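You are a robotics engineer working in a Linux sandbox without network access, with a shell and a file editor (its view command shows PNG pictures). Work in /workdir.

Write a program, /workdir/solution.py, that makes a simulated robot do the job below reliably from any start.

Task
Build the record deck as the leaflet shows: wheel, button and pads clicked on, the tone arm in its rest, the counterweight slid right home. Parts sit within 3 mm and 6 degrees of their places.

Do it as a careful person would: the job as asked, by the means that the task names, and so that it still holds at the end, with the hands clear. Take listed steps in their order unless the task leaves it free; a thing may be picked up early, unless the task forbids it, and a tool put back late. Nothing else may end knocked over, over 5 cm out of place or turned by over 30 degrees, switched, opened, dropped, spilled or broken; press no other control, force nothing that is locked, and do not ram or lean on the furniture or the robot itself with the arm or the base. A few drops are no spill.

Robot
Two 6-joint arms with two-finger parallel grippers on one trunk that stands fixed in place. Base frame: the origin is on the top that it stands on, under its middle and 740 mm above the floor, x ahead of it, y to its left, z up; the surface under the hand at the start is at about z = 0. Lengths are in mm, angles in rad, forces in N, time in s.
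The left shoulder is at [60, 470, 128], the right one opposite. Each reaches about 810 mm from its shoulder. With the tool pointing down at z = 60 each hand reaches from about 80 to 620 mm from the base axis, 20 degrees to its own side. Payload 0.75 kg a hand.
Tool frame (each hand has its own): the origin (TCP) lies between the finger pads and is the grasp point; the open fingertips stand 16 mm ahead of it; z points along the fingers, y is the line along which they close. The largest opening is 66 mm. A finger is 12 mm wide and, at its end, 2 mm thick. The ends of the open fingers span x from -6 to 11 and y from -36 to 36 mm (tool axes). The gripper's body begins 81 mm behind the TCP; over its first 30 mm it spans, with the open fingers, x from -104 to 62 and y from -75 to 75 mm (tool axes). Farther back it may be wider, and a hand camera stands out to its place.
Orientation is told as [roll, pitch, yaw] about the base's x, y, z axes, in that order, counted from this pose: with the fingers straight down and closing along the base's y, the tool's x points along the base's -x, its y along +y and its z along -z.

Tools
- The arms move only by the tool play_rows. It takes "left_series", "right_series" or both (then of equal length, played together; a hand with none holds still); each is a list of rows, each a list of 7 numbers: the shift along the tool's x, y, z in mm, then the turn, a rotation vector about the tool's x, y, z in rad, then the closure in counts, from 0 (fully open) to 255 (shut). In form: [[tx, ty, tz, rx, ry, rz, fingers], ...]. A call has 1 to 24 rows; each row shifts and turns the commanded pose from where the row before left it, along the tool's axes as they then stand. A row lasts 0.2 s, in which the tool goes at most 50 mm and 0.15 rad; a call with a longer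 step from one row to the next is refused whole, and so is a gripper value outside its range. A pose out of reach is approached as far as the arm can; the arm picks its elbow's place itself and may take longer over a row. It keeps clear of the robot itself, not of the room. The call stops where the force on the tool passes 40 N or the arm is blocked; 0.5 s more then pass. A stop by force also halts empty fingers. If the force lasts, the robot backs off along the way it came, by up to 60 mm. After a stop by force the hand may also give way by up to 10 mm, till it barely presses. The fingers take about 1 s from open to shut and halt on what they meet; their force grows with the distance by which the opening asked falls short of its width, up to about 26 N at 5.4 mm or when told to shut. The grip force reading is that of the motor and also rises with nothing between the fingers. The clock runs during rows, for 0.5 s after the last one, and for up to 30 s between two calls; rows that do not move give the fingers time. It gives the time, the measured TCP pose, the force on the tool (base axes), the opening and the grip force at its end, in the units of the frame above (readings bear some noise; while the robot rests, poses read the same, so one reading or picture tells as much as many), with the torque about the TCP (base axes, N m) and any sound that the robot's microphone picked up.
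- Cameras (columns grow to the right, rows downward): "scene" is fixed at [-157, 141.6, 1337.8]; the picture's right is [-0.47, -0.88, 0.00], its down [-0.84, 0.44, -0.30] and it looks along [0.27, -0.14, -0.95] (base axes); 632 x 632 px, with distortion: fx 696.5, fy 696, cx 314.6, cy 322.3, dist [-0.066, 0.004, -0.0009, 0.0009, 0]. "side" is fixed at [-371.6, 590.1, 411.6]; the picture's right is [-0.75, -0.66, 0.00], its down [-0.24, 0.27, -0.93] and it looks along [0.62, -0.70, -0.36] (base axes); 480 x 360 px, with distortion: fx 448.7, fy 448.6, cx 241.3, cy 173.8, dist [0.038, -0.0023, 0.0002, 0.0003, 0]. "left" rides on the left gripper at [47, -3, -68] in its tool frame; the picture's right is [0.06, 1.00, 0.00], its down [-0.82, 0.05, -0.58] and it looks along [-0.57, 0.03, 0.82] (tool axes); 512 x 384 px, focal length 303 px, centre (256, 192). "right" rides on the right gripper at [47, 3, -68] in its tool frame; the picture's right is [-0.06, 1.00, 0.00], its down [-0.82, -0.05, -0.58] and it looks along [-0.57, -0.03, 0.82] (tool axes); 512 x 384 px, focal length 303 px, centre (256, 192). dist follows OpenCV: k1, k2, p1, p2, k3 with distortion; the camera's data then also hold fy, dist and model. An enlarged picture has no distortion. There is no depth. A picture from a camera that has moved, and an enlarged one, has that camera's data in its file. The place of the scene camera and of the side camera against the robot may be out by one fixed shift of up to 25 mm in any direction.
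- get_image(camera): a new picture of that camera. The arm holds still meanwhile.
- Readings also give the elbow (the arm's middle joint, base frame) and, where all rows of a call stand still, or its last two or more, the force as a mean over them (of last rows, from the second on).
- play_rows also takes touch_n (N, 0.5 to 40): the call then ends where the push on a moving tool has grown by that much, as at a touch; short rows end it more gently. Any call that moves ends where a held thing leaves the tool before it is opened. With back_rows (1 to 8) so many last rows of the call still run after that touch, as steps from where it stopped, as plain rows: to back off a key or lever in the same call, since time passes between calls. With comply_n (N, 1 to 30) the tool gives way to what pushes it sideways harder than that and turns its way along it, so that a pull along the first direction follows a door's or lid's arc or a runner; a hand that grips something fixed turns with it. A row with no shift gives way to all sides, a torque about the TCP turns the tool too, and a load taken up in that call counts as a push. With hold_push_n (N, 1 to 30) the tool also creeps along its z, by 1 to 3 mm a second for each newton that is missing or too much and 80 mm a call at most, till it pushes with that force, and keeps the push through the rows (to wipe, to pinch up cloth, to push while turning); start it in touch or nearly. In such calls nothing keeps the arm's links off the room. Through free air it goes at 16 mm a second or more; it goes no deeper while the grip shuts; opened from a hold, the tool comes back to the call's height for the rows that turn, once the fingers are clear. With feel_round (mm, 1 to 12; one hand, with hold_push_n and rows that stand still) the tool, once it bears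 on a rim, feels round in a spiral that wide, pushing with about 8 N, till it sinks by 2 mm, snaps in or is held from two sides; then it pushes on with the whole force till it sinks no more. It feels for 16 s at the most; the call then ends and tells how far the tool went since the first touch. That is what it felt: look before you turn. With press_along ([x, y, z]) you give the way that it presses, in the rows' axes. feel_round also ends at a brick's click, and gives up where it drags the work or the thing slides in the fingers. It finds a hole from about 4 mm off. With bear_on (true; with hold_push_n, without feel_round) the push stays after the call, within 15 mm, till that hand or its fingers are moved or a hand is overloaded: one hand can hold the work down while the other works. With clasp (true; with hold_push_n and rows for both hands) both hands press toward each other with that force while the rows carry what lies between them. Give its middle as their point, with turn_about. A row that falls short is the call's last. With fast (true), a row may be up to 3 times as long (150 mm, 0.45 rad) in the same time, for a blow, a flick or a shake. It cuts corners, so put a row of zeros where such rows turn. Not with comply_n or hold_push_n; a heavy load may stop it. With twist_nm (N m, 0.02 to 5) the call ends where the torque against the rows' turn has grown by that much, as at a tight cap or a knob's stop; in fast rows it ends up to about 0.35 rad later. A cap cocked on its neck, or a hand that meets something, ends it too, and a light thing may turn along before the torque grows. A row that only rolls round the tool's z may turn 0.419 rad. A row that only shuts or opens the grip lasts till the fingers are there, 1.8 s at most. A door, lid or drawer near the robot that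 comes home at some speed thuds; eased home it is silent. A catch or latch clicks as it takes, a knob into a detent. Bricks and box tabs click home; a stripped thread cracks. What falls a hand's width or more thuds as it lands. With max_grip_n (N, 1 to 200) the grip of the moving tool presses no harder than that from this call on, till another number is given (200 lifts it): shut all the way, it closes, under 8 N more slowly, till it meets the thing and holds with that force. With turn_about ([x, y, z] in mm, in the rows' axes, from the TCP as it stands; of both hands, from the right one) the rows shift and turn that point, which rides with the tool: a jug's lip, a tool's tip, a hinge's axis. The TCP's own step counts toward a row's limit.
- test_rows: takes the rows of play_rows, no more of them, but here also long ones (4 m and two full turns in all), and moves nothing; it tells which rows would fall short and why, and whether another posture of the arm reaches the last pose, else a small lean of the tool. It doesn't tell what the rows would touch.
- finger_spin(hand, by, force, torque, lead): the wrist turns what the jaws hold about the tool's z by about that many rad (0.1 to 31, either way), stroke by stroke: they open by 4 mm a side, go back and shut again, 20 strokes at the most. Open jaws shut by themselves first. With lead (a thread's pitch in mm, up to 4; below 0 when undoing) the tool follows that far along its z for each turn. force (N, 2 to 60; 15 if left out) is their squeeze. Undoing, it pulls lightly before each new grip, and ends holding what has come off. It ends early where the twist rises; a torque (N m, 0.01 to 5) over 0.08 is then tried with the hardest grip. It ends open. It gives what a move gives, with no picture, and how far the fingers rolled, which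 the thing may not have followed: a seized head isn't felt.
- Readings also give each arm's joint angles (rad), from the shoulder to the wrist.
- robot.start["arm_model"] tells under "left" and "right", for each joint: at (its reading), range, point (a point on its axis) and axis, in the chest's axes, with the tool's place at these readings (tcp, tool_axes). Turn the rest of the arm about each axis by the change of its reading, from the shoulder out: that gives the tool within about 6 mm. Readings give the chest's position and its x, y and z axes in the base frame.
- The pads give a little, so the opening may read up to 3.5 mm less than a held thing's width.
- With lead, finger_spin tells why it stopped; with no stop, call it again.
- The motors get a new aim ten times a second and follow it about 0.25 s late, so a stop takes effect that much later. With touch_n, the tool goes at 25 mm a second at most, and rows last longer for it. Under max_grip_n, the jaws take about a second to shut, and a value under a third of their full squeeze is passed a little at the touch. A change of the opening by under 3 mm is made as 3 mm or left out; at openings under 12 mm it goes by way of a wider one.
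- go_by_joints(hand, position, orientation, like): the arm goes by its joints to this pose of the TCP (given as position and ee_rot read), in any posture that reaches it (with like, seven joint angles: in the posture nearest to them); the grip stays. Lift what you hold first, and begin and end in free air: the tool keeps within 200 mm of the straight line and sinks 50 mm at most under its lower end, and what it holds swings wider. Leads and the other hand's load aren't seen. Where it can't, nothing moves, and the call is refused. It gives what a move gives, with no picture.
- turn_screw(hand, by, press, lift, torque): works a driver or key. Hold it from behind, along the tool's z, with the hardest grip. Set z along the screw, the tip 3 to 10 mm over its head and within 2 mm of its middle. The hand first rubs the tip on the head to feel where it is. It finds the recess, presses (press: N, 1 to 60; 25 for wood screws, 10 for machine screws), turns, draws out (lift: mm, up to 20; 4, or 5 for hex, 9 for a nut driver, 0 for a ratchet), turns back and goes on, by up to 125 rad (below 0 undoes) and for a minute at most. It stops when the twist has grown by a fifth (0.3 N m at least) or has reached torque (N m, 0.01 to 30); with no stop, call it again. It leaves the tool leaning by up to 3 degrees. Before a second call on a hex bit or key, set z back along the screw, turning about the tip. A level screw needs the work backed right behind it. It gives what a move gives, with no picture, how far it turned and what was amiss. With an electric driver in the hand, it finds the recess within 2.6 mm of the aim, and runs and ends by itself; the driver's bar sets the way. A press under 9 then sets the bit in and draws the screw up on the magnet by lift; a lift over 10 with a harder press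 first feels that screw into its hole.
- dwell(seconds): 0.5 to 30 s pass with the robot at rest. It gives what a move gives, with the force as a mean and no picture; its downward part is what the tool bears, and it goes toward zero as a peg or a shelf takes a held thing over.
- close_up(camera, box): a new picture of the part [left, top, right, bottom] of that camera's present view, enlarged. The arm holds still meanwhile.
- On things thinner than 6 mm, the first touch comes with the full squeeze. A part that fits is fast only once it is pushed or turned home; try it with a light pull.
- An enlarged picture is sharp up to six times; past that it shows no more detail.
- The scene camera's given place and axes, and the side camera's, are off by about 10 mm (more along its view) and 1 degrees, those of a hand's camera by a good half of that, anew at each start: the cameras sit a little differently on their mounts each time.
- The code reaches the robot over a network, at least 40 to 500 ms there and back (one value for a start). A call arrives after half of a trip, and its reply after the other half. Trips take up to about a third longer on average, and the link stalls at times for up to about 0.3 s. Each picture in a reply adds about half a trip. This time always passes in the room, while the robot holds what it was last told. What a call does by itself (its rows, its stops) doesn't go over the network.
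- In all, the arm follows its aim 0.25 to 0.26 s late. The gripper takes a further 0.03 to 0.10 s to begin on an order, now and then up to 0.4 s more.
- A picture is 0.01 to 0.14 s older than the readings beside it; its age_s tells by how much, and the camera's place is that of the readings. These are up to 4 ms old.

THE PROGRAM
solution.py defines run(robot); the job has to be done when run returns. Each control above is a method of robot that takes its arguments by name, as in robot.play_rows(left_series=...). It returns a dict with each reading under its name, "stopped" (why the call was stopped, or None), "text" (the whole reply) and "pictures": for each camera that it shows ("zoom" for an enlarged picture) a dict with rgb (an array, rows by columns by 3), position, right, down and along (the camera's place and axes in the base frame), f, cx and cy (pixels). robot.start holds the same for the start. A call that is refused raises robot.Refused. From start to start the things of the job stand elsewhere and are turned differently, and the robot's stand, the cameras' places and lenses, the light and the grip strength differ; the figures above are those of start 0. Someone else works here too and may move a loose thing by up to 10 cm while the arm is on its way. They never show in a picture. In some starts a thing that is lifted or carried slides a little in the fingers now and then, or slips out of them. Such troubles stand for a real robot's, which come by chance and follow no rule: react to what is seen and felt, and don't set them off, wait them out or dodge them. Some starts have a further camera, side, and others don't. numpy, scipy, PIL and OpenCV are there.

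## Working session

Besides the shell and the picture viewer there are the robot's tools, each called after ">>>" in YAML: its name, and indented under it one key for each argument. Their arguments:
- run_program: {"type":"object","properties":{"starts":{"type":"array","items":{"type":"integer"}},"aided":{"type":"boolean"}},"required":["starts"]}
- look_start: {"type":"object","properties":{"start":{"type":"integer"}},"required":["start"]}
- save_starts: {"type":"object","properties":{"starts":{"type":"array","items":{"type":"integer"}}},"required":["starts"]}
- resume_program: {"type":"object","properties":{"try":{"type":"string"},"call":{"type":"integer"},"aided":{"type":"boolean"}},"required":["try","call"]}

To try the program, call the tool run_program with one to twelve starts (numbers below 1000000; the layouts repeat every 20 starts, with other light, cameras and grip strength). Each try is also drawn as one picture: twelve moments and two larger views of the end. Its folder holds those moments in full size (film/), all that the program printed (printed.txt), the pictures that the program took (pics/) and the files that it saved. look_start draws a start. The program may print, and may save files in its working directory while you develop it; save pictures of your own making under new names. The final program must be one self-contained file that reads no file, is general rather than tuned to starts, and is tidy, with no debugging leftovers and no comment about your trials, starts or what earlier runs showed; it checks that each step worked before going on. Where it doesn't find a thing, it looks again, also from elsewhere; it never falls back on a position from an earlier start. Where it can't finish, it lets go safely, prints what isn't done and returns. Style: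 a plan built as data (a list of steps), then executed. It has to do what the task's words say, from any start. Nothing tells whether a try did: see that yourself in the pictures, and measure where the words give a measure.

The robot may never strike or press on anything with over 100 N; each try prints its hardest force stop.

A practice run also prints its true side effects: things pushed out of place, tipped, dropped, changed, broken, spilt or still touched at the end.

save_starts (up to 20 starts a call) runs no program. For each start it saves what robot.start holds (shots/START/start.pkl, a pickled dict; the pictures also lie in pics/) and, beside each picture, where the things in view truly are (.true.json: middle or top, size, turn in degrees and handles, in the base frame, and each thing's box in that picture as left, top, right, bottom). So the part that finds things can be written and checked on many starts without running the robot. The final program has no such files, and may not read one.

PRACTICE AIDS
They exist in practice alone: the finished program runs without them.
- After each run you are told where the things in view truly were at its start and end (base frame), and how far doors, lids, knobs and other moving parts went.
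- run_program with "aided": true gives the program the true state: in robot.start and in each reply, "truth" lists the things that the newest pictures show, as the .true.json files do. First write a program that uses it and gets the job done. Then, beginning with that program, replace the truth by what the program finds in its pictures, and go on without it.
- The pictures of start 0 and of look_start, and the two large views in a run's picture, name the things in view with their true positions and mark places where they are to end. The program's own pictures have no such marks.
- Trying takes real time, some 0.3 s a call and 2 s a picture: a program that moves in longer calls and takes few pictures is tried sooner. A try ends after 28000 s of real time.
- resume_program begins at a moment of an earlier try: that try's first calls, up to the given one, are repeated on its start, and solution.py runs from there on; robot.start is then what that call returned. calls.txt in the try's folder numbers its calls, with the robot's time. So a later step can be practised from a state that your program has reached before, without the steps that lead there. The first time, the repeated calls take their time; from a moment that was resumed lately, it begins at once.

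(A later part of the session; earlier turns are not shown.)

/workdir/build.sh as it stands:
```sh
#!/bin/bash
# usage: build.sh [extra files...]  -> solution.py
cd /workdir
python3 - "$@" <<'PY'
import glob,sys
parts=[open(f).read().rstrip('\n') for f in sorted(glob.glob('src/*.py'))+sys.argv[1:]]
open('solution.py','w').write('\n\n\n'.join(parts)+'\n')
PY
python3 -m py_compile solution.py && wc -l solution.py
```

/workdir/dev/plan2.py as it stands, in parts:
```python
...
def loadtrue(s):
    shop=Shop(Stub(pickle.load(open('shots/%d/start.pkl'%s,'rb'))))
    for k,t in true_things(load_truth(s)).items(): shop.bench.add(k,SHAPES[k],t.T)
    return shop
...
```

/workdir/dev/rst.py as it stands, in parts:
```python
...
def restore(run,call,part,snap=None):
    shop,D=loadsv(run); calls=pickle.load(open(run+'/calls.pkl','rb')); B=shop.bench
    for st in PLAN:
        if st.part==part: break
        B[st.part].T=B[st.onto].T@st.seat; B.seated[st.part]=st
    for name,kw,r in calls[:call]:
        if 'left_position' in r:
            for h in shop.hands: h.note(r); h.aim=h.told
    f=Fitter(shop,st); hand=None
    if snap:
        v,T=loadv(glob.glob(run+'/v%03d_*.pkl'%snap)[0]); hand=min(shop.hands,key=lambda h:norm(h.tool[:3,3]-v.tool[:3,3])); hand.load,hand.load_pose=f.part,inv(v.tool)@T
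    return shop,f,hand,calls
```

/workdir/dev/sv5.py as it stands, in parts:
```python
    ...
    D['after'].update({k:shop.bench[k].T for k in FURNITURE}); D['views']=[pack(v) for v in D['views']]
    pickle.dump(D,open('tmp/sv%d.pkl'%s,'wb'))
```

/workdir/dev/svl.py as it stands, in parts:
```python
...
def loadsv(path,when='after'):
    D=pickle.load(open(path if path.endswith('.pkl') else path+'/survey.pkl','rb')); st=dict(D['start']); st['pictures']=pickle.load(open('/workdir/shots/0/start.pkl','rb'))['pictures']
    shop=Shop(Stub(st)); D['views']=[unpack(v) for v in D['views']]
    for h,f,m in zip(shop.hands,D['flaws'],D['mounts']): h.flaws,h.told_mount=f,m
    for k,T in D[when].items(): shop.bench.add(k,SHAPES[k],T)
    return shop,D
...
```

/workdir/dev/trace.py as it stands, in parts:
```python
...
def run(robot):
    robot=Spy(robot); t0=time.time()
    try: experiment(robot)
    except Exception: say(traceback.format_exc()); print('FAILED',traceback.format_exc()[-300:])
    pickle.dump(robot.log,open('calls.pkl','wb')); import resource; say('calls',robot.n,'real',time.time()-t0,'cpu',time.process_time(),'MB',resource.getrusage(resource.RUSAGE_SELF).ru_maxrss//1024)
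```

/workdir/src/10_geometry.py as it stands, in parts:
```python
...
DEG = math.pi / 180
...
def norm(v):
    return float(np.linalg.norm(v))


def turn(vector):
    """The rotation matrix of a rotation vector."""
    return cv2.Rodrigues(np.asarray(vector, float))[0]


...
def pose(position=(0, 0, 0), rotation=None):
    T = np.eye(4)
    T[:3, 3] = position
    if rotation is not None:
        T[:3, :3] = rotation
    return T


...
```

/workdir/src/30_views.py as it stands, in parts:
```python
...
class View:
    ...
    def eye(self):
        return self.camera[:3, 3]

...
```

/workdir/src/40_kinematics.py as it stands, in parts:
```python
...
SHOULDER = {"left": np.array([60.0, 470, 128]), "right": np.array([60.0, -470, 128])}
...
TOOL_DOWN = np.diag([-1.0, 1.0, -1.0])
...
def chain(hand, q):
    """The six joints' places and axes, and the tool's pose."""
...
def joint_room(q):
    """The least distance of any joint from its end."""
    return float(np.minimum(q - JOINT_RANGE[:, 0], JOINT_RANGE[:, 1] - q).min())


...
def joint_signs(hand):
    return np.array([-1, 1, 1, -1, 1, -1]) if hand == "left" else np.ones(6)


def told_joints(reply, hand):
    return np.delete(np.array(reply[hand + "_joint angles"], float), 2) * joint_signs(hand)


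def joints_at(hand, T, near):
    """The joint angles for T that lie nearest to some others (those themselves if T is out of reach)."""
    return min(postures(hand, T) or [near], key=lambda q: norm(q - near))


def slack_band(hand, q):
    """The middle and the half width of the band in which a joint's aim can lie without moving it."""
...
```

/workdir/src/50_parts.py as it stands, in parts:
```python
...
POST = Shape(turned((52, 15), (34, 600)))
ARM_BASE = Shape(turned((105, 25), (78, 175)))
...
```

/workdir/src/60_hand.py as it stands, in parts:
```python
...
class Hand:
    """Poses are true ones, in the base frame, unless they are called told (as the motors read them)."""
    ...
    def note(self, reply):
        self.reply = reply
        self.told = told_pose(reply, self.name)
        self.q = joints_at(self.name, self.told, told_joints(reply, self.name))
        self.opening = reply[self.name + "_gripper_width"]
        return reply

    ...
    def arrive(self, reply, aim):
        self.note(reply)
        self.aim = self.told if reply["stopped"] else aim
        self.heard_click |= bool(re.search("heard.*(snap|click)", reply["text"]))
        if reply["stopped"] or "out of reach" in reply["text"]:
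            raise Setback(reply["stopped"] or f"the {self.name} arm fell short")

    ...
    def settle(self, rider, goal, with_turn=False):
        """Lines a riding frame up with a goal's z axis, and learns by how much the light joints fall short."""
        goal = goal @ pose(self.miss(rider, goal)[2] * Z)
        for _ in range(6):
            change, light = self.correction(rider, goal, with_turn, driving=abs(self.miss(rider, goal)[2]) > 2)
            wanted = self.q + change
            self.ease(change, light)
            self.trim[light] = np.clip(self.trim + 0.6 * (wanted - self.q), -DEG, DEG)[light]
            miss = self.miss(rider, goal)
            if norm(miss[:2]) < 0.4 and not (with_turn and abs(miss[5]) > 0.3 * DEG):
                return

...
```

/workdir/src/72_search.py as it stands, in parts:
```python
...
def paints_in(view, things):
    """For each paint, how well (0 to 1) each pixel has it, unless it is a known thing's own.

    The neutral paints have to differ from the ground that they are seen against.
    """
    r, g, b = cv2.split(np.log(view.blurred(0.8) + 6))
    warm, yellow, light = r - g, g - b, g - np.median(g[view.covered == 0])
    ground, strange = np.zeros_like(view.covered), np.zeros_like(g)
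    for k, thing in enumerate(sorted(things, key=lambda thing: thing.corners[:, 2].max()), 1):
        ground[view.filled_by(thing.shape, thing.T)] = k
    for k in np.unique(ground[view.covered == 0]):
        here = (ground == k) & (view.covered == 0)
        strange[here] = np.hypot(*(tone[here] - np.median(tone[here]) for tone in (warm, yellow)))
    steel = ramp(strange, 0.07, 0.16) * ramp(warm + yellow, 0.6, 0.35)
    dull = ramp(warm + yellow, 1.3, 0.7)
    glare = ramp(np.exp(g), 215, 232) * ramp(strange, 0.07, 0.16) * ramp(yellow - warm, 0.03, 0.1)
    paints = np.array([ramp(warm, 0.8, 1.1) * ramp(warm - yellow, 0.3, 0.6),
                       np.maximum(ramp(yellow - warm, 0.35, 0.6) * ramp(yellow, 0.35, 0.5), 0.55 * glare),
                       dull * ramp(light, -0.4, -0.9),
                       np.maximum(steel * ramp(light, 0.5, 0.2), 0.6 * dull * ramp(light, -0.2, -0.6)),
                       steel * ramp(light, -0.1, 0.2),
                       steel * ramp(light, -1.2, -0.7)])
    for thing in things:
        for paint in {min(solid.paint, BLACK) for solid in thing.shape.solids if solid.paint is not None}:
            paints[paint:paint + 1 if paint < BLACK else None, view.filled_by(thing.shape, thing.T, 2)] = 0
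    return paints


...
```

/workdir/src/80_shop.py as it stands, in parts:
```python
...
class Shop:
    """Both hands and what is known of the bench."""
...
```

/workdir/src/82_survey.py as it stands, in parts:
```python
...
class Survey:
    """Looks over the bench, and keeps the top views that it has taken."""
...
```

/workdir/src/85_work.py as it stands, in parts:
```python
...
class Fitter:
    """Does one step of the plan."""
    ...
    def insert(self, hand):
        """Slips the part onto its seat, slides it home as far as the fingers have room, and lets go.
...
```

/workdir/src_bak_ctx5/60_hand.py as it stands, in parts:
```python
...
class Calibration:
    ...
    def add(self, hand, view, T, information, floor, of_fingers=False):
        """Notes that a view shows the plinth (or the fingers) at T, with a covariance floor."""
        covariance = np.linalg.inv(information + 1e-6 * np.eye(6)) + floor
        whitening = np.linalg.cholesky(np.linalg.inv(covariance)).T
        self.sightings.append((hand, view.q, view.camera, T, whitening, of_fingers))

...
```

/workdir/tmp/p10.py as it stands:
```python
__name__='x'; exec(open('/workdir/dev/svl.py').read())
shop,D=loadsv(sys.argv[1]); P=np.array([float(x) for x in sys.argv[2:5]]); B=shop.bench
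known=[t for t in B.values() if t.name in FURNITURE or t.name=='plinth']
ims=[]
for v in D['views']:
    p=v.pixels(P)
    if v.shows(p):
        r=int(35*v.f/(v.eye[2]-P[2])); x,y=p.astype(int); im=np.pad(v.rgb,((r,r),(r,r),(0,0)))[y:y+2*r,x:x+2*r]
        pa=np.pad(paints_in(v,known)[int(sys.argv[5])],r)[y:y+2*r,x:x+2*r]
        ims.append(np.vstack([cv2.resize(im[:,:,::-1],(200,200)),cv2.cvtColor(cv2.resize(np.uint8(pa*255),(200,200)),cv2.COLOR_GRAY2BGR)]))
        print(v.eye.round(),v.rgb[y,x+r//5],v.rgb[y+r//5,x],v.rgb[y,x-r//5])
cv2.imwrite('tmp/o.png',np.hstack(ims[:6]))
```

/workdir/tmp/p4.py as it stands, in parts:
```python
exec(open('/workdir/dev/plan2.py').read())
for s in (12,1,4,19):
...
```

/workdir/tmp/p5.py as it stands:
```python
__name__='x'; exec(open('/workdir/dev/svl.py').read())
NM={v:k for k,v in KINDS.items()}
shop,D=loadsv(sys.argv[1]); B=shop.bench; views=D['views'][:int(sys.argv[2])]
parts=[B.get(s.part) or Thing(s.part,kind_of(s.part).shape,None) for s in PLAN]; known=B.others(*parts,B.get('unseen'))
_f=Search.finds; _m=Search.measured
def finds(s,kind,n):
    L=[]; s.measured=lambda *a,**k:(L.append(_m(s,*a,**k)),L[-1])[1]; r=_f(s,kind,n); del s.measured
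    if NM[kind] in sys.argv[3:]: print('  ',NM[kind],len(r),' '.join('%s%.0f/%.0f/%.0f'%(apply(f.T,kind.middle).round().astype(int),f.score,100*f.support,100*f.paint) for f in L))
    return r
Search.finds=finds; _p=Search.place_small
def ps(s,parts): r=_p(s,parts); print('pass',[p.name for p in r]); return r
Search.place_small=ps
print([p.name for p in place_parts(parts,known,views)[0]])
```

>>> run_program:
  starts: [85,92,82,86,87,89,90]

```text
start 85: the program ran to its end; ended at 205 s after 114 calls; force stops 0; side effects: deck bearing is still touched; picture: runs/040_start85/film.png
truly, at the start (base frame, mm): brass bearing middle [227.0, -166.0, 24.0], turned 53.0 degrees; platter spindle middle [458.0, -81.0, 10.0], turned -179.0 degrees; spoked platter middle [384.0, 316.0, 31.0], turned -91.0 degrees; arm pillar middle [313.0, -372.0, 44.0], turned -136.0 degrees; arm rest middle [443.0, -192.0, 44.0], turned -91.0 degrees; silver tone arm middle [351.0, -330.0, 30.0], turned -91.0 degrees; counterweight middle [505.0, -269.0, 6.0], turned 100.0 degrees; drive wheel middle [211.0, -265.0, 20.0], turned 60.0 degrees; cream start button middle [377.0, -216.0, 17.0], turned -134.0 degrees; red record pad middle [255.0, 411.0, 14.0], turned -76.0 degrees; red record pad middle [210.0, 288.0, 14.0], turned -5.0 degrees; red record pad middle [201.0, 187.0, 6.0], turned 2.0 degrees; record deck plinth middle [320.0, 20.0, 26.0], turned -90.0 degrees; parts board middle [347.0, -264.0, 17.0], turned -91.0 degrees; leaflet middle [608.0, 28.0, 133.0], turned -89.0 degrees; parts board middle [344.0, 317.0, 14.0], turned -91.0 degrees
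truly, at the end (base frame, mm): brass bearing middle [321.0, 55.0, 59.0], turned 86.0 degrees; platter spindle middle [458.0, -81.0, 10.0], turned -179.0 degrees; spoked platter middle [384.0, 316.0, 31.0], turned -91.0 degrees; arm pillar middle [313.0, -372.0, 44.0], turned -136.0 degrees; arm rest middle [443.0, -192.0, 44.0], turned -91.0 degrees; silver tone arm middle [351.0, -330.0, 30.0], turned -91.0 degrees; counterweight middle [505.0, -269.0, 6.0], turned 100.0 degrees; drive wheel middle [211.0, -265.0, 20.0], turned 41.0 degrees; cream start button middle [377.0, -216.0, 17.0], turned -134.0 degrees; red record pad middle [255.0, 411.0, 14.0], turned -76.0 degrees; red record pad middle [210.0, 288.0, 14.0], turned -5.0 degrees; red record pad middle [201.0, 187.0, 6.0], turned 2.0 degrees; record deck plinth middle [320.0, 20.0, 26.0], turned -90.0 degrees; parts board middle [344.0, 317.0, 14.0], turned -91.0 degrees; leaflet middle [608.0, 28.0, 133.0], turned -89.0 degrees; parts board middle [347.0, -264.0, 17.0], turned -91.0 degrees
FAILED ^^^^^^^^^^^^^^^^^^^^^^^^^^^^^^^^^^^
  File "solution.py", line 1053, in correction
    joints, rows = light + [drive] * driving + [5] * with_turn, [0, 1] + [2] * driving + [5] * with_turn
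                           ~~~~~~~~^~~~~~~~~
TypeError: can't multiply sequence by non-int of type 'numpy.bool'

start 92: the program ran to its end; ended at 186 s after 115 calls; force stops 0; side effects: deck bearing is still touched; picture: runs/040_start92/film.png
truly, at the start (base frame, mm): brass bearing middle [193.0, -188.0, 14.0], turned 173.0 degrees; platter spindle middle [334.0, -315.0, 45.0], turned 116.0 degrees; spoked platter middle [332.0, 256.0, 31.0], turned -84.0 degrees; arm pillar middle [304.0, -224.0, 44.0], turned -9.0 degrees; arm rest middle [399.0, -229.0, 44.0], turned -89.0 degrees; silver tone arm middle [313.0, -371.0, 30.0], turned -89.0 degrees; counterweight middle [405.0, -266.0, 19.0], turned -21.0 degrees; drive wheel middle [180.0, -356.0, 19.0], turned -9.0 degrees; cream start button middle [278.0, -273.0, 17.0], turned -171.0 degrees; red record pad middle [152.0, 333.0, 14.0], turned 146.0 degrees; red record pad middle [209.0, 265.0, 14.0], turned -67.0 degrees; red record pad middle [193.0, 146.0, 14.0], turned -106.0 degrees; record deck plinth middle [270.0, -30.0, 26.0], turned -90.0 degrees; parts board middle [305.0, -306.0, 17.0], turned -89.0 degrees; leaflet middle [560.0, -30.0, 133.0], turned -90.0 degrees; parts board middle [292.0, 252.0, 14.0], turned -84.0 degrees
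truly, at the end (base frame, mm): brass bearing middle [267.0, 6.0, 59.0], turned 169.0 degrees; platter spindle middle [334.0, -315.0, 45.0], turned 116.0 degrees; spoked platter middle [332.0, 256.0, 31.0], turned -84.0 degrees; arm pillar middle [304.0, -224.0, 44.0], turned -9.0 degrees; arm rest middle [398.0, -229.0, 44.0], turned -89.0 degrees; silver tone arm middle [313.0, -371.0, 30.0], turned -89.0 degrees; counterweight middle [405.0, -266.0, 20.0], turned -21.0 degrees; drive wheel middle [180.0, -356.0, 20.0], turned -9.0 degrees; cream start button middle [278.0, -273.0, 17.0], turned -171.0 degrees; red record pad middle [152.0, 333.0, 14.0], turned 146.0 degrees; red record pad middle [209.0, 265.0, 14.0], turned -67.0 degrees; red record pad middle [193.0, 146.0, 14.0], turned -106.0 degrees; record deck plinth middle [270.0, -30.0, 26.0], turned -90.0 degrees; parts board middle [292.0, 252.0, 14.0], turned -84.0 degrees; leaflet middle [560.0, -30.0, 133.0], turned -90.0 degrees; parts board middle [305.0, -306.0, 17.0], turned -89.0 degrees
FAILED ^^^^^^^^^^^^^^^^^^^^^^^^^^^^^^^^^^^
  File "solution.py", line 1053, in correction
    joints, rows = light + [drive] * driving + [5] * with_turn, [0, 1] + [2] * driving + [5] * with_turn
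                           ~~~~~~~~^~~~~~~~~
TypeError: can't multiply sequence by non-int of type 'numpy.bool'

start 82: the program ran to its end; ended at 234 s after 127 calls; force stops 0; side effects: deck bearing is still touched; picture: runs/040_start82/film.png
truly, at the start (base frame, mm): brass bearing middle [200.0, -160.0, 16.0], turned 125.0 degrees; platter spindle middle [291.0, -144.0, 37.0], turned -46.0 degrees; spoked platter middle [374.0, 287.0, 31.0], turned -91.0 degrees; arm pillar middle [474.0, -246.0, 44.0], turned -102.0 degrees; arm rest middle [445.0, -185.0, 44.0], turned -90.0 degrees; silver tone arm middle [356.0, -325.0, 30.0], turned -90.0 degrees; counterweight middle [409.0, -290.0, 19.0], turned 155.0 degrees; drive wheel middle [237.0, -214.0, 20.0], turned -32.0 degrees; cream start button middle [385.0, -237.0, 17.0], turned 107.0 degrees; red record pad middle [236.0, 385.0, 14.0], turned 117.0 degrees; red record pad middle [204.0, 303.0, 14.0], turned 114.0 degrees; red record pad middle [208.0, 229.0, 14.0], turned -114.0 degrees; record deck plinth middle [320.0, 20.0, 26.0], turned -90.0 degrees; leaflet middle [610.0, 20.0, 133.0], turned -90.0 degrees; parts board middle [350.0, -260.0, 17.0], turned -90.0 degrees; parts board middle [334.0, 288.0, 14.0], turned -91.0 degrees
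truly, at the end (base frame, mm): brass bearing middle [319.0, 56.0, 59.0], turned 110.0 degrees; platter spindle middle [291.0, -144.0, 37.0], turned -46.0 degrees; spoked platter middle [374.0, 287.0, 31.0], turned -91.0 degrees; arm pillar middle [474.0, -246.0, 44.0], turned -102.0 degrees; arm rest middle [445.0, -185.0, 44.0], turned -90.0 degrees; silver tone arm middle [356.0, -325.0, 30.0], turned -90.0 degrees; counterweight middle [409.0, -290.0, 19.0], turned 155.0 degrees; drive wheel middle [237.0, -214.0, 20.0], turned -32.0 degrees; cream start button middle [385.0, -237.0, 17.0], turned 107.0 degrees; red record pad middle [236.0, 385.0, 14.0], turned 117.0 degrees; red record pad middle [204.0, 303.0, 14.0], turned 114.0 degrees; red record pad middle [208.0, 229.0, 14.0], turned -114.0 degrees; record deck plinth middle [320.0, 20.0, 26.0], turned -90.0 degrees; parts board middle [334.0, 288.0, 14.0], turned -91.0 degrees; leaflet middle [610.0, 20.0, 133.0], turned -90.0 degrees; parts board middle [350.0, -260.0, 17.0], turned -90.0 degrees
FAILED ^^^^^^^^^^^^^^^^^^^^^^^^^^^^^^^^^^^
  File "solution.py", line 1053, in correction
    joints, rows = light + [drive] * driving + [5] * with_turn, [0, 1] + [2] * driving + [5] * with_turn
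                           ~~~~~~~~^~~~~~~~~
TypeError: can't multiply sequence by non-int of type 'numpy.bool'

start 86: the program ran to its end; ended at 240 s after 124 calls; force stops 0; side effects: deck bearing is still touched; picture: runs/040_start86/film.png
truly, at the start (base frame, mm): brass bearing middle [222.0, -188.0, 24.0], turned -113.0 degrees; platter spindle middle [452.0, -374.0, 37.0], turned 174.0 degrees; spoked platter middle [382.0, 318.0, 31.0], turned -86.0 degrees; arm pillar middle [452.0, -230.0, 44.0], turned -30.0 degrees; arm rest middle [445.0, -185.0, 44.0], turned -90.0 degrees; silver tone arm middle [356.0, -325.0, 30.0], turned -90.0 degrees; counterweight middle [431.0, -291.0, 19.0], turned 21.0 degrees; drive wheel middle [156.0, -276.0, 12.0], turned -157.0 degrees; cream start button middle [324.0, -205.0, 17.0], turned 148.0 degrees; red record pad middle [229.0, 387.0, 14.0], turned -21.0 degrees; red record pad middle [140.0, 296.0, 6.0], turned 151.0 degrees; red record pad middle [201.0, 225.0, 11.0], turned -111.0 degrees; record deck plinth middle [320.0, 20.0, 26.0], turned -90.0 degrees; parts board middle [350.0, -260.0, 17.0], turned -90.0 degrees; parts board middle [342.0, 316.0, 14.0], turned -86.0 degrees; leaflet middle [613.0, 9.0, 133.0], turned -89.0 degrees
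truly, at the end (base frame, mm): brass bearing middle [320.0, 54.0, 58.0], turned -87.0 degrees; platter spindle middle [452.0, -374.0, 37.0], turned 174.0 degrees; spoked platter middle [382.0, 318.0, 31.0], turned -86.0 degrees; arm pillar middle [452.0, -230.0, 44.0], turned -30.0 degrees; arm rest middle [445.0, -185.0, 44.0], turned -90.0 degrees; silver tone arm middle [356.0, -325.0, 30.0], turned -90.0 degrees; counterweight middle [431.0, -291.0, 19.0], turned 21.0 degrees; drive wheel middle [156.0, -276.0, 12.0], turned -157.0 degrees; cream start button middle [324.0, -205.0, 17.0], turned 148.0 degrees; red record pad middle [229.0, 387.0, 14.0], turned -21.0 degrees; red record pad middle [140.0, 296.0, 6.0], turned 151.0 degrees; red record pad middle [201.0, 225.0, 11.0], turned -111.0 degrees; record deck plinth middle [320.0, 20.0, 26.0], turned -90.0 degrees; parts board middle [342.0, 316.0, 14.0], turned -86.0 degrees; leaflet middle [613.0, 9.0, 133.0], turned -89.0 degrees; parts board middle [350.0, -260.0, 17.0], turned -90.0 degrees
FAILED ^^^^^^^^^^^^^^^^^^^^^^^^^^^^^^^^^^^
  File "solution.py", line 1053, in correction
    joints, rows = light + [drive] * driving + [5] * with_turn, [0, 1] + [2] * driving + [5] * with_turn
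                           ~~~~~~~~^~~~~~~~~
TypeError: can't multiply sequence by non-int of type 'numpy.bool'

start 87: the program ran to its end; ended at 276 s after 162 calls; force stops 0; side effects: deck bearing is still touched; picture: runs/040_start87/film.png
truly, at the start (base frame, mm): brass bearing middle [210.0, -190.0, 24.0], turned 162.0 degrees; platter spindle middle [350.0, -172.0, 45.0], turned -159.0 degrees; spoked platter middle [389.0, 292.0, 31.0], turned -90.0 degrees; arm pillar middle [367.0, -237.0, 44.0], turned -165.0 degrees; arm rest middle [437.0, -193.0, 44.0], turned -89.0 degrees; silver tone arm middle [350.0, -334.0, 30.0], turned -89.0 degrees; counterweight middle [460.0, -285.0, 19.0], turned -172.0 degrees; drive wheel middle [187.0, -232.0, 12.0], turned 76.0 degrees; cream start button middle [331.0, -292.0, 17.0], turned 70.0 degrees; red record pad middle [233.0, 376.0, 14.0], turned -148.0 degrees; red record pad middle [90.0, 287.0, 6.0], turned -62.0 degrees; red record pad middle [212.0, 233.0, 14.0], turned -114.0 degrees; record deck plinth middle [320.0, 20.0, 26.0], turned -90.0 degrees; parts board middle [349.0, 292.0, 14.0], turned -90.0 degrees; parts board middle [343.0, -269.0, 17.0], turned -89.0 degrees; leaflet middle [610.0, 32.0, 133.0], turned -90.0 degrees
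truly, at the end (base frame, mm): brass bearing middle [320.0, 54.0, 59.0], turned 131.0 degrees; platter spindle middle [350.0, -172.0, 45.0], turned -159.0 degrees; spoked platter middle [389.0, 292.0, 31.0], turned -90.0 degrees; arm pillar middle [367.0, -237.0, 44.0], turned -165.0 degrees; arm rest middle [437.0, -193.0, 44.0], turned -89.0 degrees; silver tone arm middle [350.0, -334.0, 30.0], turned -89.0 degrees; counterweight middle [460.0, -285.0, 19.0], turned -172.0 degrees; drive wheel middle [187.0, -232.0, 12.0], turned 76.0 degrees; cream start button middle [331.0, -292.0, 17.0], turned 70.0 degrees; red record pad middle [233.0, 376.0, 14.0], turned -148.0 degrees; red record pad middle [90.0, 287.0, 6.0], turned -62.0 degrees; red record pad middle [212.0, 233.0, 14.0], turned -114.0 degrees; record deck plinth middle [320.0, 20.0, 26.0], turned -90.0 degrees; parts board middle [349.0, 292.0, 14.0], turned -90.0 degrees; leaflet middle [610.0, 32.0, 133.0], turned -90.0 degrees; parts board middle [343.0, -269.0, 17.0], turned -89.0 degrees
FAILED ^^^^^^^^^^^^^^^^^^^^^^^^^^^^^^^^^^^
  File "solution.py", line 1053, in correction
    joints, rows = light + [drive] * driving + [5] * with_turn, [0, 1] + [2] * driving + [5] * with_turn
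                           ~~~~~~~~^~~~~~~~~
TypeError: can't multiply sequence by non-int of type 'numpy.bool'

start 89: the program ran to its end; ended at 184 s after 122 calls; force stops 0; side effects: deck bearing is still touched; picture: runs/040_start89/film.png
truly, at the start (base frame, mm): brass bearing middle [211.0, -224.0, 24.0], turned -15.0 degrees; platter spindle middle [499.0, -348.0, 37.0], turned -111.0 degrees; spoked platter middle [378.0, 262.0, 31.0], turned -89.0 degrees; arm pillar middle [433.0, -427.0, 36.0], turned -22.0 degrees; arm rest middle [437.0, -221.0, 44.0], turned -89.0 degrees; silver tone arm middle [351.0, -363.0, 30.0], turned -89.0 degrees; counterweight middle [427.0, -267.0, 20.0], turned -113.0 degrees; drive wheel middle [217.0, -265.0, 20.0], turned -81.0 degrees; cream start button middle [360.0, -279.0, 17.0], turned -77.0 degrees; red record pad middle [205.0, 340.0, 14.0], turned 78.0 degrees; red record pad middle [167.0, 185.0, 6.0], turned -101.0 degrees; red record pad middle [229.0, 140.0, 10.0], turned 164.0 degrees; parts board middle [338.0, 261.0, 14.0], turned -89.0 degrees; parts board middle [344.0, -298.0, 17.0], turned -89.0 degrees; record deck plinth middle [320.0, -30.0, 26.0], turned -90.0 degrees
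truly, at the end (base frame, mm): brass bearing middle [321.0, 6.0, 58.0], turned -25.0 degrees; platter spindle middle [499.0, -348.0, 37.0], turned -111.0 degrees; spoked platter middle [378.0, 262.0, 31.0], turned -89.0 degrees; arm pillar middle [433.0, -427.0, 36.0], turned -22.0 degrees; arm rest middle [437.0, -221.0, 44.0], turned -89.0 degrees; silver tone arm middle [351.0, -363.0, 30.0], turned -89.0 degrees; counterweight middle [427.0, -267.0, 20.0], turned -113.0 degrees; drive wheel middle [217.0, -265.0, 20.0], turned -81.0 degrees; cream start button middle [360.0, -279.0, 17.0], turned -77.0 degrees; red record pad middle [205.0, 340.0, 14.0], turned 78.0 degrees; red record pad middle [167.0, 185.0, 6.0], turned -101.0 degrees; red record pad middle [229.0, 140.0, 10.0], turned 164.0 degrees; record deck plinth middle [320.0, -30.0, 26.0], turned -90.0 degrees; parts board middle [338.0, 261.0, 14.0], turned -89.0 degrees; leaflet middle [609.0, -17.0, 133.0], turned -89.0 degrees; parts board middle [344.0, -298.0, 17.0], turned -89.0 degrees
FAILED ^^^^^^^^^^^^^^^^^^^^^^^^^^^^^^^^^^^
  File "solution.py", line 1053, in correction
    joints, rows = light + [drive] * driving + [5] * with_turn, [0, 1] + [2] * driving + [5] * with_turn
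                           ~~~~~~~~^~~~~~~~~
TypeError: can't multiply sequence by non-int of type 'numpy.bool'

start 90: the program ran to its end; ended at 145 s after 96 calls; force stops 0; side effects: deck bearing is still touched; picture: runs/040_start90/film.png
truly, at the start (base frame, mm): brass bearing middle [246.0, -191.0, 24.0], turned -92.0 degrees; platter spindle middle [440.0, -140.0, 37.0], turned -84.0 degrees; spoked platter middle [389.0, 293.0, 31.0], turned -86.0 degrees; arm pillar middle [388.0, -184.0, 44.0], turned 179.0 degrees; arm rest middle [441.0, -198.0, 44.0], turned -92.0 degrees; silver tone arm middle [347.0, -335.0, 30.0], turned -92.0 degrees; counterweight middle [422.0, -232.0, 19.0], turned 20.0 degrees; drive wheel middle [158.0, -212.0, 12.0], turned -41.0 degrees; cream start button middle [336.0, -293.0, 17.0], turned 23.0 degrees; red record pad middle [259.0, 387.0, 14.0], turned -172.0 degrees; red record pad middle [242.0, 314.0, 14.0], turned -107.0 degrees; red record pad middle [250.0, 190.0, 14.0], turned -135.0 degrees; record deck plinth middle [320.0, 20.0, 26.0], turned -90.0 degrees; parts board middle [349.0, 290.0, 14.0], turned -86.0 degrees; parts board middle [343.0, -269.0, 17.0], turned -92.0 degrees; leaflet middle [610.0, 20.0, 133.0], turned -90.0 degrees
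truly, at the end (base frame, mm): brass bearing middle [321.0, 55.0, 58.0], turned -120.0 degrees; platter spindle middle [440.0, -140.0, 37.0], turned -84.0 degrees; spoked platter middle [389.0, 293.0, 31.0], turned -86.0 degrees; arm pillar middle [388.0, -184.0, 44.0], turned 179.0 degrees; arm rest middle [441.0, -198.0, 44.0], turned -92.0 degrees; silver tone arm middle [347.0, -335.0, 30.0], turned -92.0 degrees; counterweight middle [422.0, -232.0, 20.0], turned 20.0 degrees; drive wheel middle [158.0, -212.0, 12.0], turned -41.0 degrees; cream start button middle [336.0, -293.0, 17.0], turned 23.0 degrees; red record pad middle [259.0, 387.0, 14.0], turned -172.0 degrees; red record pad middle [242.0, 314.0, 14.0], turned -107.0 degrees; red record pad middle [250.0, 190.0, 14.0], turned -135.0 degrees; record deck plinth middle [320.0, 20.0, 26.0], turned -90.0 degrees; parts board middle [349.0, 290.0, 14.0], turned -86.0 degrees; leaflet middle [610.0, 20.0, 133.0], turned -90.0 degrees; parts board middle [343.0, -269.0, 17.0], turned -92.0 degrees
FAILED ^^^^^^^^^^^^^^^^^^^^^^^^^^^^^^^^^^^
  File "solution.py", line 1053, in correction
    joints, rows = light + [drive] * driving + [5] * with_turn, [0, 1] + [2] * driving + [5] * with_turn
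                           ~~~~~~~~^~~~~~~~~
TypeError: can't multiply sequence by non-int of type 'numpy.bool'
```

```bash
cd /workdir
sed -i 's/driving=abs(self.miss(rider, goal)\[2\]) > 2)/driving=norm(self.miss(rider, goal)[2]) > 2)/' src/60_hand.py
cat > dev/mock.py <<'E'
# mock.py N... : whole job on a kinematic mock (no vision, no contact); N<20 true layout, else tmp/sv<N>.pkl
import sys; _a=sys.argv[1:]; sys.argv=['x']; exec(open('/workdir/dev/plan2.py').read())
class Mock:
    class Refused(Exception): pass
    def __init__(s,shop):
        s.shop=shop; s.start=shop.robot.start; s.q={h.name:h.q.copy() for h in shop.hands}; s.aim={h.name:h.told for h in shop.hands}; s.open={h.name:66. for h in shop.hands}; s.width=0; s.n=0; s.t=0
    def reply(s,text=''):
        r=dict(stopped=None,text=text); s.n+=1
        for n,q in s.q.items():
            T=chain(n,q)[2]; r.update({n+'_position':T[:3,3],n+'_ee_rot':Rotation.from_matrix(T[:3,:3]@TOOL_DOWN).as_euler('xyz'),n+'_joint angles':np.insert(q*joint_signs(n),2,0),n+'_gripper_width':s.open[n]})
        return r
    def follow(s,n,near):
        a=joints_at(n,s.aim[n],near); m,h=slack_band(n,s.q[n]); bad=joint_room(a)<.9*DEG or a is near
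        s.q[n]=np.clip(s.q[n],a-m-h,a-m+h); return 'out of reach' if bad else ''
    def play_rows(s,**k):
        text=''
        for n in s.q:
            for r in k.get(n+'_series',()):
                assert norm(r[:3])<50.01 and norm(r[3:6])<.1501 and type(r[6]) is int; s.t+=.2
                s.aim[n]=s.aim[n]@pose(r[:3],turn(r[3:6])); text+=s.follow(n,s.q[n]); s.open[n]=max(66*(1-r[6]/255),s.width-1.5 if r[6]==255 else 0)
        return s.reply(text)
    def go_by_joints(s,hand,position,orientation,like):
        s.aim[hand]=pose(position,Rotation.from_euler('xyz',orientation).as_matrix()@TOOL_DOWN); near=np.delete(like,2)*joint_signs(hand); s.q[hand]=s.q[hand]; a=joints_at(hand,s.aim[hand],near); m,h=slack_band(hand,a); s.q[hand]=np.clip(s.q[hand],a-m-h,a-m+h)
        return s.reply()
Hand.look=lambda s,*a:None; Shop.confirm=lambda *a:None; Fitter.inspect=lambda *a,**k:None; Fitter.refit=lambda *a:None; Survey.locate=lambda *a:None
Fitter.standing_out=lambda s,h:(setattr(s.part,'T',s.seat),1.5)[1]
_take=Fitter.take; LOG=[]
def take(s,c): s.shop.robot.width=c.grasp.width; LOG.append('%s:%s%.0f'%(s.step.part[:3],c.hand.name[0],c.cost)); return _take(s,c)
Fitter.take=take
_det=Hand.detour
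def det(s,*a): r=_det(s,*a); LOG.append('detour%d'%len(r or ())); return r
Hand.detour=det
_sight=Fitter.sight
def sight(s,h,hold):
    n=s.shop.robot.n; _sight(s,h,hold)
    if n==s.shop.robot.n: LOG.append('NOSIGHT')
Fitter.sight=sight
print0=print
def print(*a): LOG.append('['+' '.join(map(str,a))+']')
for s in map(int,_a):
    shop=loadtrue(s) if s<20 else loadsv('tmp/sv%d.pkl'%s)[0]; B=shop.bench; B.pop('unseen',None); B.add('post',POST,np.eye(4)); del LOG[:]
    for h in shop.hands: B.add(h.name+' base',ARM_BASE,pose(SHOULDER[h.name]*(1,1,0)))
    shop.robot=Mock(shop)
    for h in shop.hands: h.robot=shop.robot
    _Shop=Shop; Shop=lambda r:shop; Survey.overview=Survey.take_stock=lambda s:None; shop.calibrate=lambda:None; t0=time.time()
    run(shop.robot); Shop=_Shop
    print0(s,' '.join(LOG),shop.robot.n,'calls %.0fs'%(time.time()-t0),flush=True)
E
for r in runs/040_start*; do cp $r/survey.pkl tmp/sv${r##*start}.pkl; done; for r in runs/040_*; do echo $r; grep "place_parts\|^cal \|PRINT\|slip_on" $r/log.txt | cut -c1-170; done; (python3 dev/mock.py 85 92 82 86 & python3 dev/mock.py 87 89 90; wait)
```

```text
runs/040_start82
cal [1.  0.6 0.9 1.4 1.8 1.6 1.1 2.3 1.6 1.6 0.5 0.6 0.6 1.5] []
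place_parts 7 views; missing ['pillar'] 31s  leads
place_parts 10 views; missing ['pillar'] 42s  leads
place_parts 14 views; missing [] 41s  leads
slip_on #127  None  F(-1.1 -1.8 -1.1) 
    if self.slip_on(hand, aim):
  File "solution.py", line 2138, in slip_on
PRINT FAILED ^^^^^^^^^^^^^^^^^^^^^^^^^^^^^^^^^^^
runs/040_start85
cal [1.6 0.8 1.  1.3 1.  1.5 2.9 1.5 1.2 1.3 0.9 1.8 0.9 2. ] []
place_parts 7 views; missing ['weight'] 26s  leads (472.1 -236.9 19.9)
place_parts 12 views; missing [] 38s  leads
slip_on #114  None  F(0.7 0.8 -1.1) 
    if self.slip_on(hand, aim):
  File "solution.py", line 2138, in slip_on
PRINT FAILED ^^^^^^^^^^^^^^^^^^^^^^^^^^^^^^^^^^^
runs/040_start86
cal [0.6 1.4 0.6 0.7 1.4 1.4 0.4 0.9 0.8 0.9 0.5 1.5 0.6 0.7] []
place_parts 7 views; missing ['pad 2', 'pad 3'] 25s  leads (201.4 222.5 20.7) (201.4 222.3 20.7)
place_parts 12 views; missing [] 35s  leads
place_parts 13 views; missing [] 4s pad 3(138.0 297.2 9.3) leads
slip_on #124  None  F(-1.5 -3.6 -1.9) 
    if self.slip_on(hand, aim):
  File "solution.py", line 2138, in slip_on
PRINT FAILED ^^^^^^^^^^^^^^^^^^^^^^^^^^^^^^^^^^^
runs/040_start87
cal [0.8 1.5 1.5 1.9 3.1 2.3 1.1 2.2 2.1 1.6 2.  1.1 0.9 3.6] []
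place_parts 7 views; missing ['bearing', 'pad 3'] 28s  leads (212.1 -190.4 23.8) (214.7 -195.5 24.9) (88.0 286.2 6.3) (87.8 286.5 5.1)
place_parts 12 views; missing ['bearing'] 40s  leads (212.5 -190.4 24.8) (212.5 -190.4 24.8)
place_parts 18 views; missing [] 52s  leads
place_parts 19 views; missing [] 7s pad 2(210.9 233.8 14.0) leads
slip_on #162  None  F(-2.6 -5.6 -1.3) 
    if self.slip_on(hand, aim):
  File "solution.py", line 2138, in slip_on
PRINT FAILED ^^^^^^^^^^^^^^^^^^^^^^^^^^^^^^^^^^^
runs/040_start89
cal [1.6 1.5 1.1 1.2 1.8 2.  0.6 1.2 2.4 0.5 1.  0.8 0.8 1. ] []
place_parts 7 views; missing [] 23s  leads
place_parts 10 views; missing [] 14s wheel(206.5 -266.7 20.2) pad 3(224.1 138.9 12.4) pillar(428.2 -429.0 36.6) tone arm(380.7 -363.3 32.7) leads
slip_on #122  None  F(1.7 3.1 -0.3) 
    if self.slip_on(hand, aim):
  File "solution.py", line 2138, in slip_on
PRINT FAILED ^^^^^^^^^^^^^^^^^^^^^^^^^^^^^^^^^^^
runs/040_start90
cal [1.5 1.4 1.5 1.7 2.7 1.6 2.2 2.8 2.8 0.6 1.9 0.9 1.2 1.2] []
place_parts 7 views; missing [] 26s  leads
place_parts 9 views; missing [] 16s wheel(149.5 -208.5 9.3) tone arm(378.0 -335.0 32.0) leads
slip_on #96  None  F(0.5 -1.0 -1.5) 
    if self.slip_on(hand, aim):
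  File "solution.py", line 2138, in slip_on
PRINT FAILED ^^^^^^^^^^^^^^^^^^^^^^^^^^^^^^^^^^^
runs/040_start92
cal [1.6 0.8 1.4 0.9 1.9 1.  3.3 1.3 0.7 0.8 0.9 0.9 0.8 0.6] []
place_parts 7 views; missing [] 25s  leads
place_parts 9 views; missing [] 5s bearing(189.7 -193.4 15.1) pad 3(211.2 261.6 16.7) leads
slip_on #115  None  F(0.4 0.4 -0.8) 
    if self.slip_on(hand, aim):
  File "solution.py", line 2138, in slip_on
PRINT FAILED ^^^^^^^^^^^^^^^^^^^^^^^^^^^^^^^^^^^
87 bea:r8 spi:r4 whe:r6 whe:r9 but:r4 pla:l3 pad:l7 pad:l12 detour0 detour0 pad:l12 res:r3 pil:r3 ton:r4 wei:r8 [The deck is built.] 513 calls 72s
85 bea:r8 spi:r5 spi:r8 detour3 whe:r9 but:r5 pla:l4 pad:l7 pad:l7 pad:l7 res:r3 pil:r3 ton:r4 wei:r11 wei:r7 detour0 detour3 [The deck is built.] 531 calls 84s
89 bea:r7 spi:r3 whe:r8 but:r4 pla:l4 pad:l8 pad:l8 pad:l9 res:r3 pil:r3 ton:r4 wei:r8 [The deck is built.] 510 calls 45s
92 bea:r7 bea:r9 spi:r3 whe:r5 whe:r8 but:r5 pla:l4 pad:l8 detour0 detour0 pad:l8 pad:l7 res:r3 pil:r3 ton:r4 wei:r8 [The deck is built.] 533 calls 66s
90 bea:r8 spi:r4 whe:r10 but:r4 pla:l4 pad:l7 pad:l7 pad:l7 res:r3 pil:r3 ton:r4 wei:r8 [The deck is built.] 497 calls 44s
82 bea:r8 spi:r4 whe:r6 whe:l8 but:r5 pla:l4 pad:l7 pad:l7 pad:l7 res:r3 pil:r3 ton:r6 wei:r8 [The deck is built.] 517 calls 48s
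86 bea:r8 spi:r4 whe:r9 but:r5 pla:l4 pad:l7 pad:l9 pad:l7 res:r4 pil:r3 ton:r5 wei:r8 [The deck is built.] 501 calls 38s
```

```bash
cd /workdir; python3 tmp/p5.py tmp/sv87.pkl 12 bearing | cut -c1-250 | tail -4; python3 tmp/p10.py tmp/sv87.pkl 212 -190 30 1
```

```text
pass ['spindle', 'rest', 'pillar', 'weight', 'pad 1', 'wheel', 'pad 2', 'button', 'pad 3']
   bearing 0 [ 212 -190   25]30/46/33 [ 214 -193   26]21/42/29 [ 335 -292   20]3/27/25 [ 335 -289   25]-11/17/25 [ 217 -195   27]-7/20/22 [ 332 -289   19]-2/23/26 [ 335 -289   21]-2/24/25 [ 219 -187   23]9/35/21 [ 303 -191   24]-1/21/3 [ 463 -355   2
pass []
['bearing']
[148. -97. 310.] [77 24  0] [253 254 217] [254 254 235]
[ 151. -225.  225.] [250 248 239] [255 253 233] [254 248 230]
[ 136. -310.  225.] [236 194  74] [251 210  76] [88 42  1]
[  85. -162.  225.] [255 255 145] [73 45  4] [255 255 151]
```

View /workdir/tmp/o.png

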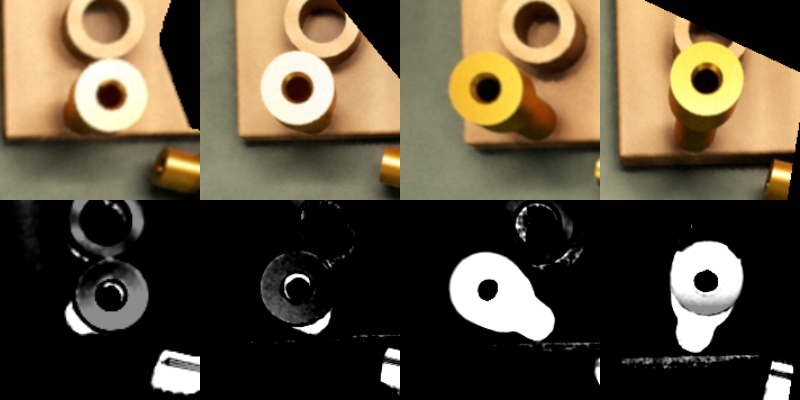

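```bash
cd /workdir; sed -i 's/ramp(strange, 0.07, 0.16) \* ramp(yellow - warm, 0.03, 0.1)/ramp(strange, 0.07, 0.16) * ramp(warm, 0.09, 0.04)/' src/72_search.py; (python3 dev/sv4.py 12 87 85 65 45 > tmp/a.txt & python3 dev/sv4.py 12 86 90 55 68 > tmp/b.txt; wait); cat tmp/a.txt tmp/b.txt; ./build.sh dev/trace.py
```

```text
87 12 miss ['bearing'] 57s err {} weak but 78/41/81 pad 51/62/94
85 12 miss [] 49s err {} weak wei 78/54/69 spi 72/43/53
65 12 miss ['bearing'] 62s err {} weak 
45 11 miss [] 47s err {} weak wei 64/59/57
494.37109375 MB
86 12 miss [] 48s err {} weak 
90 9 miss [] 46s err {} weak but 75/39/83! wei 57/41/79
55 9 miss [] 46s err {} weak 
68 12 miss [] 52s err {'spindle': 5, 'rest': 337} weak res 78/50/67 pad 74/46/93 bea 72/50/71 spi 71/39/62
443.8984375 MB
2511 solution.py
```

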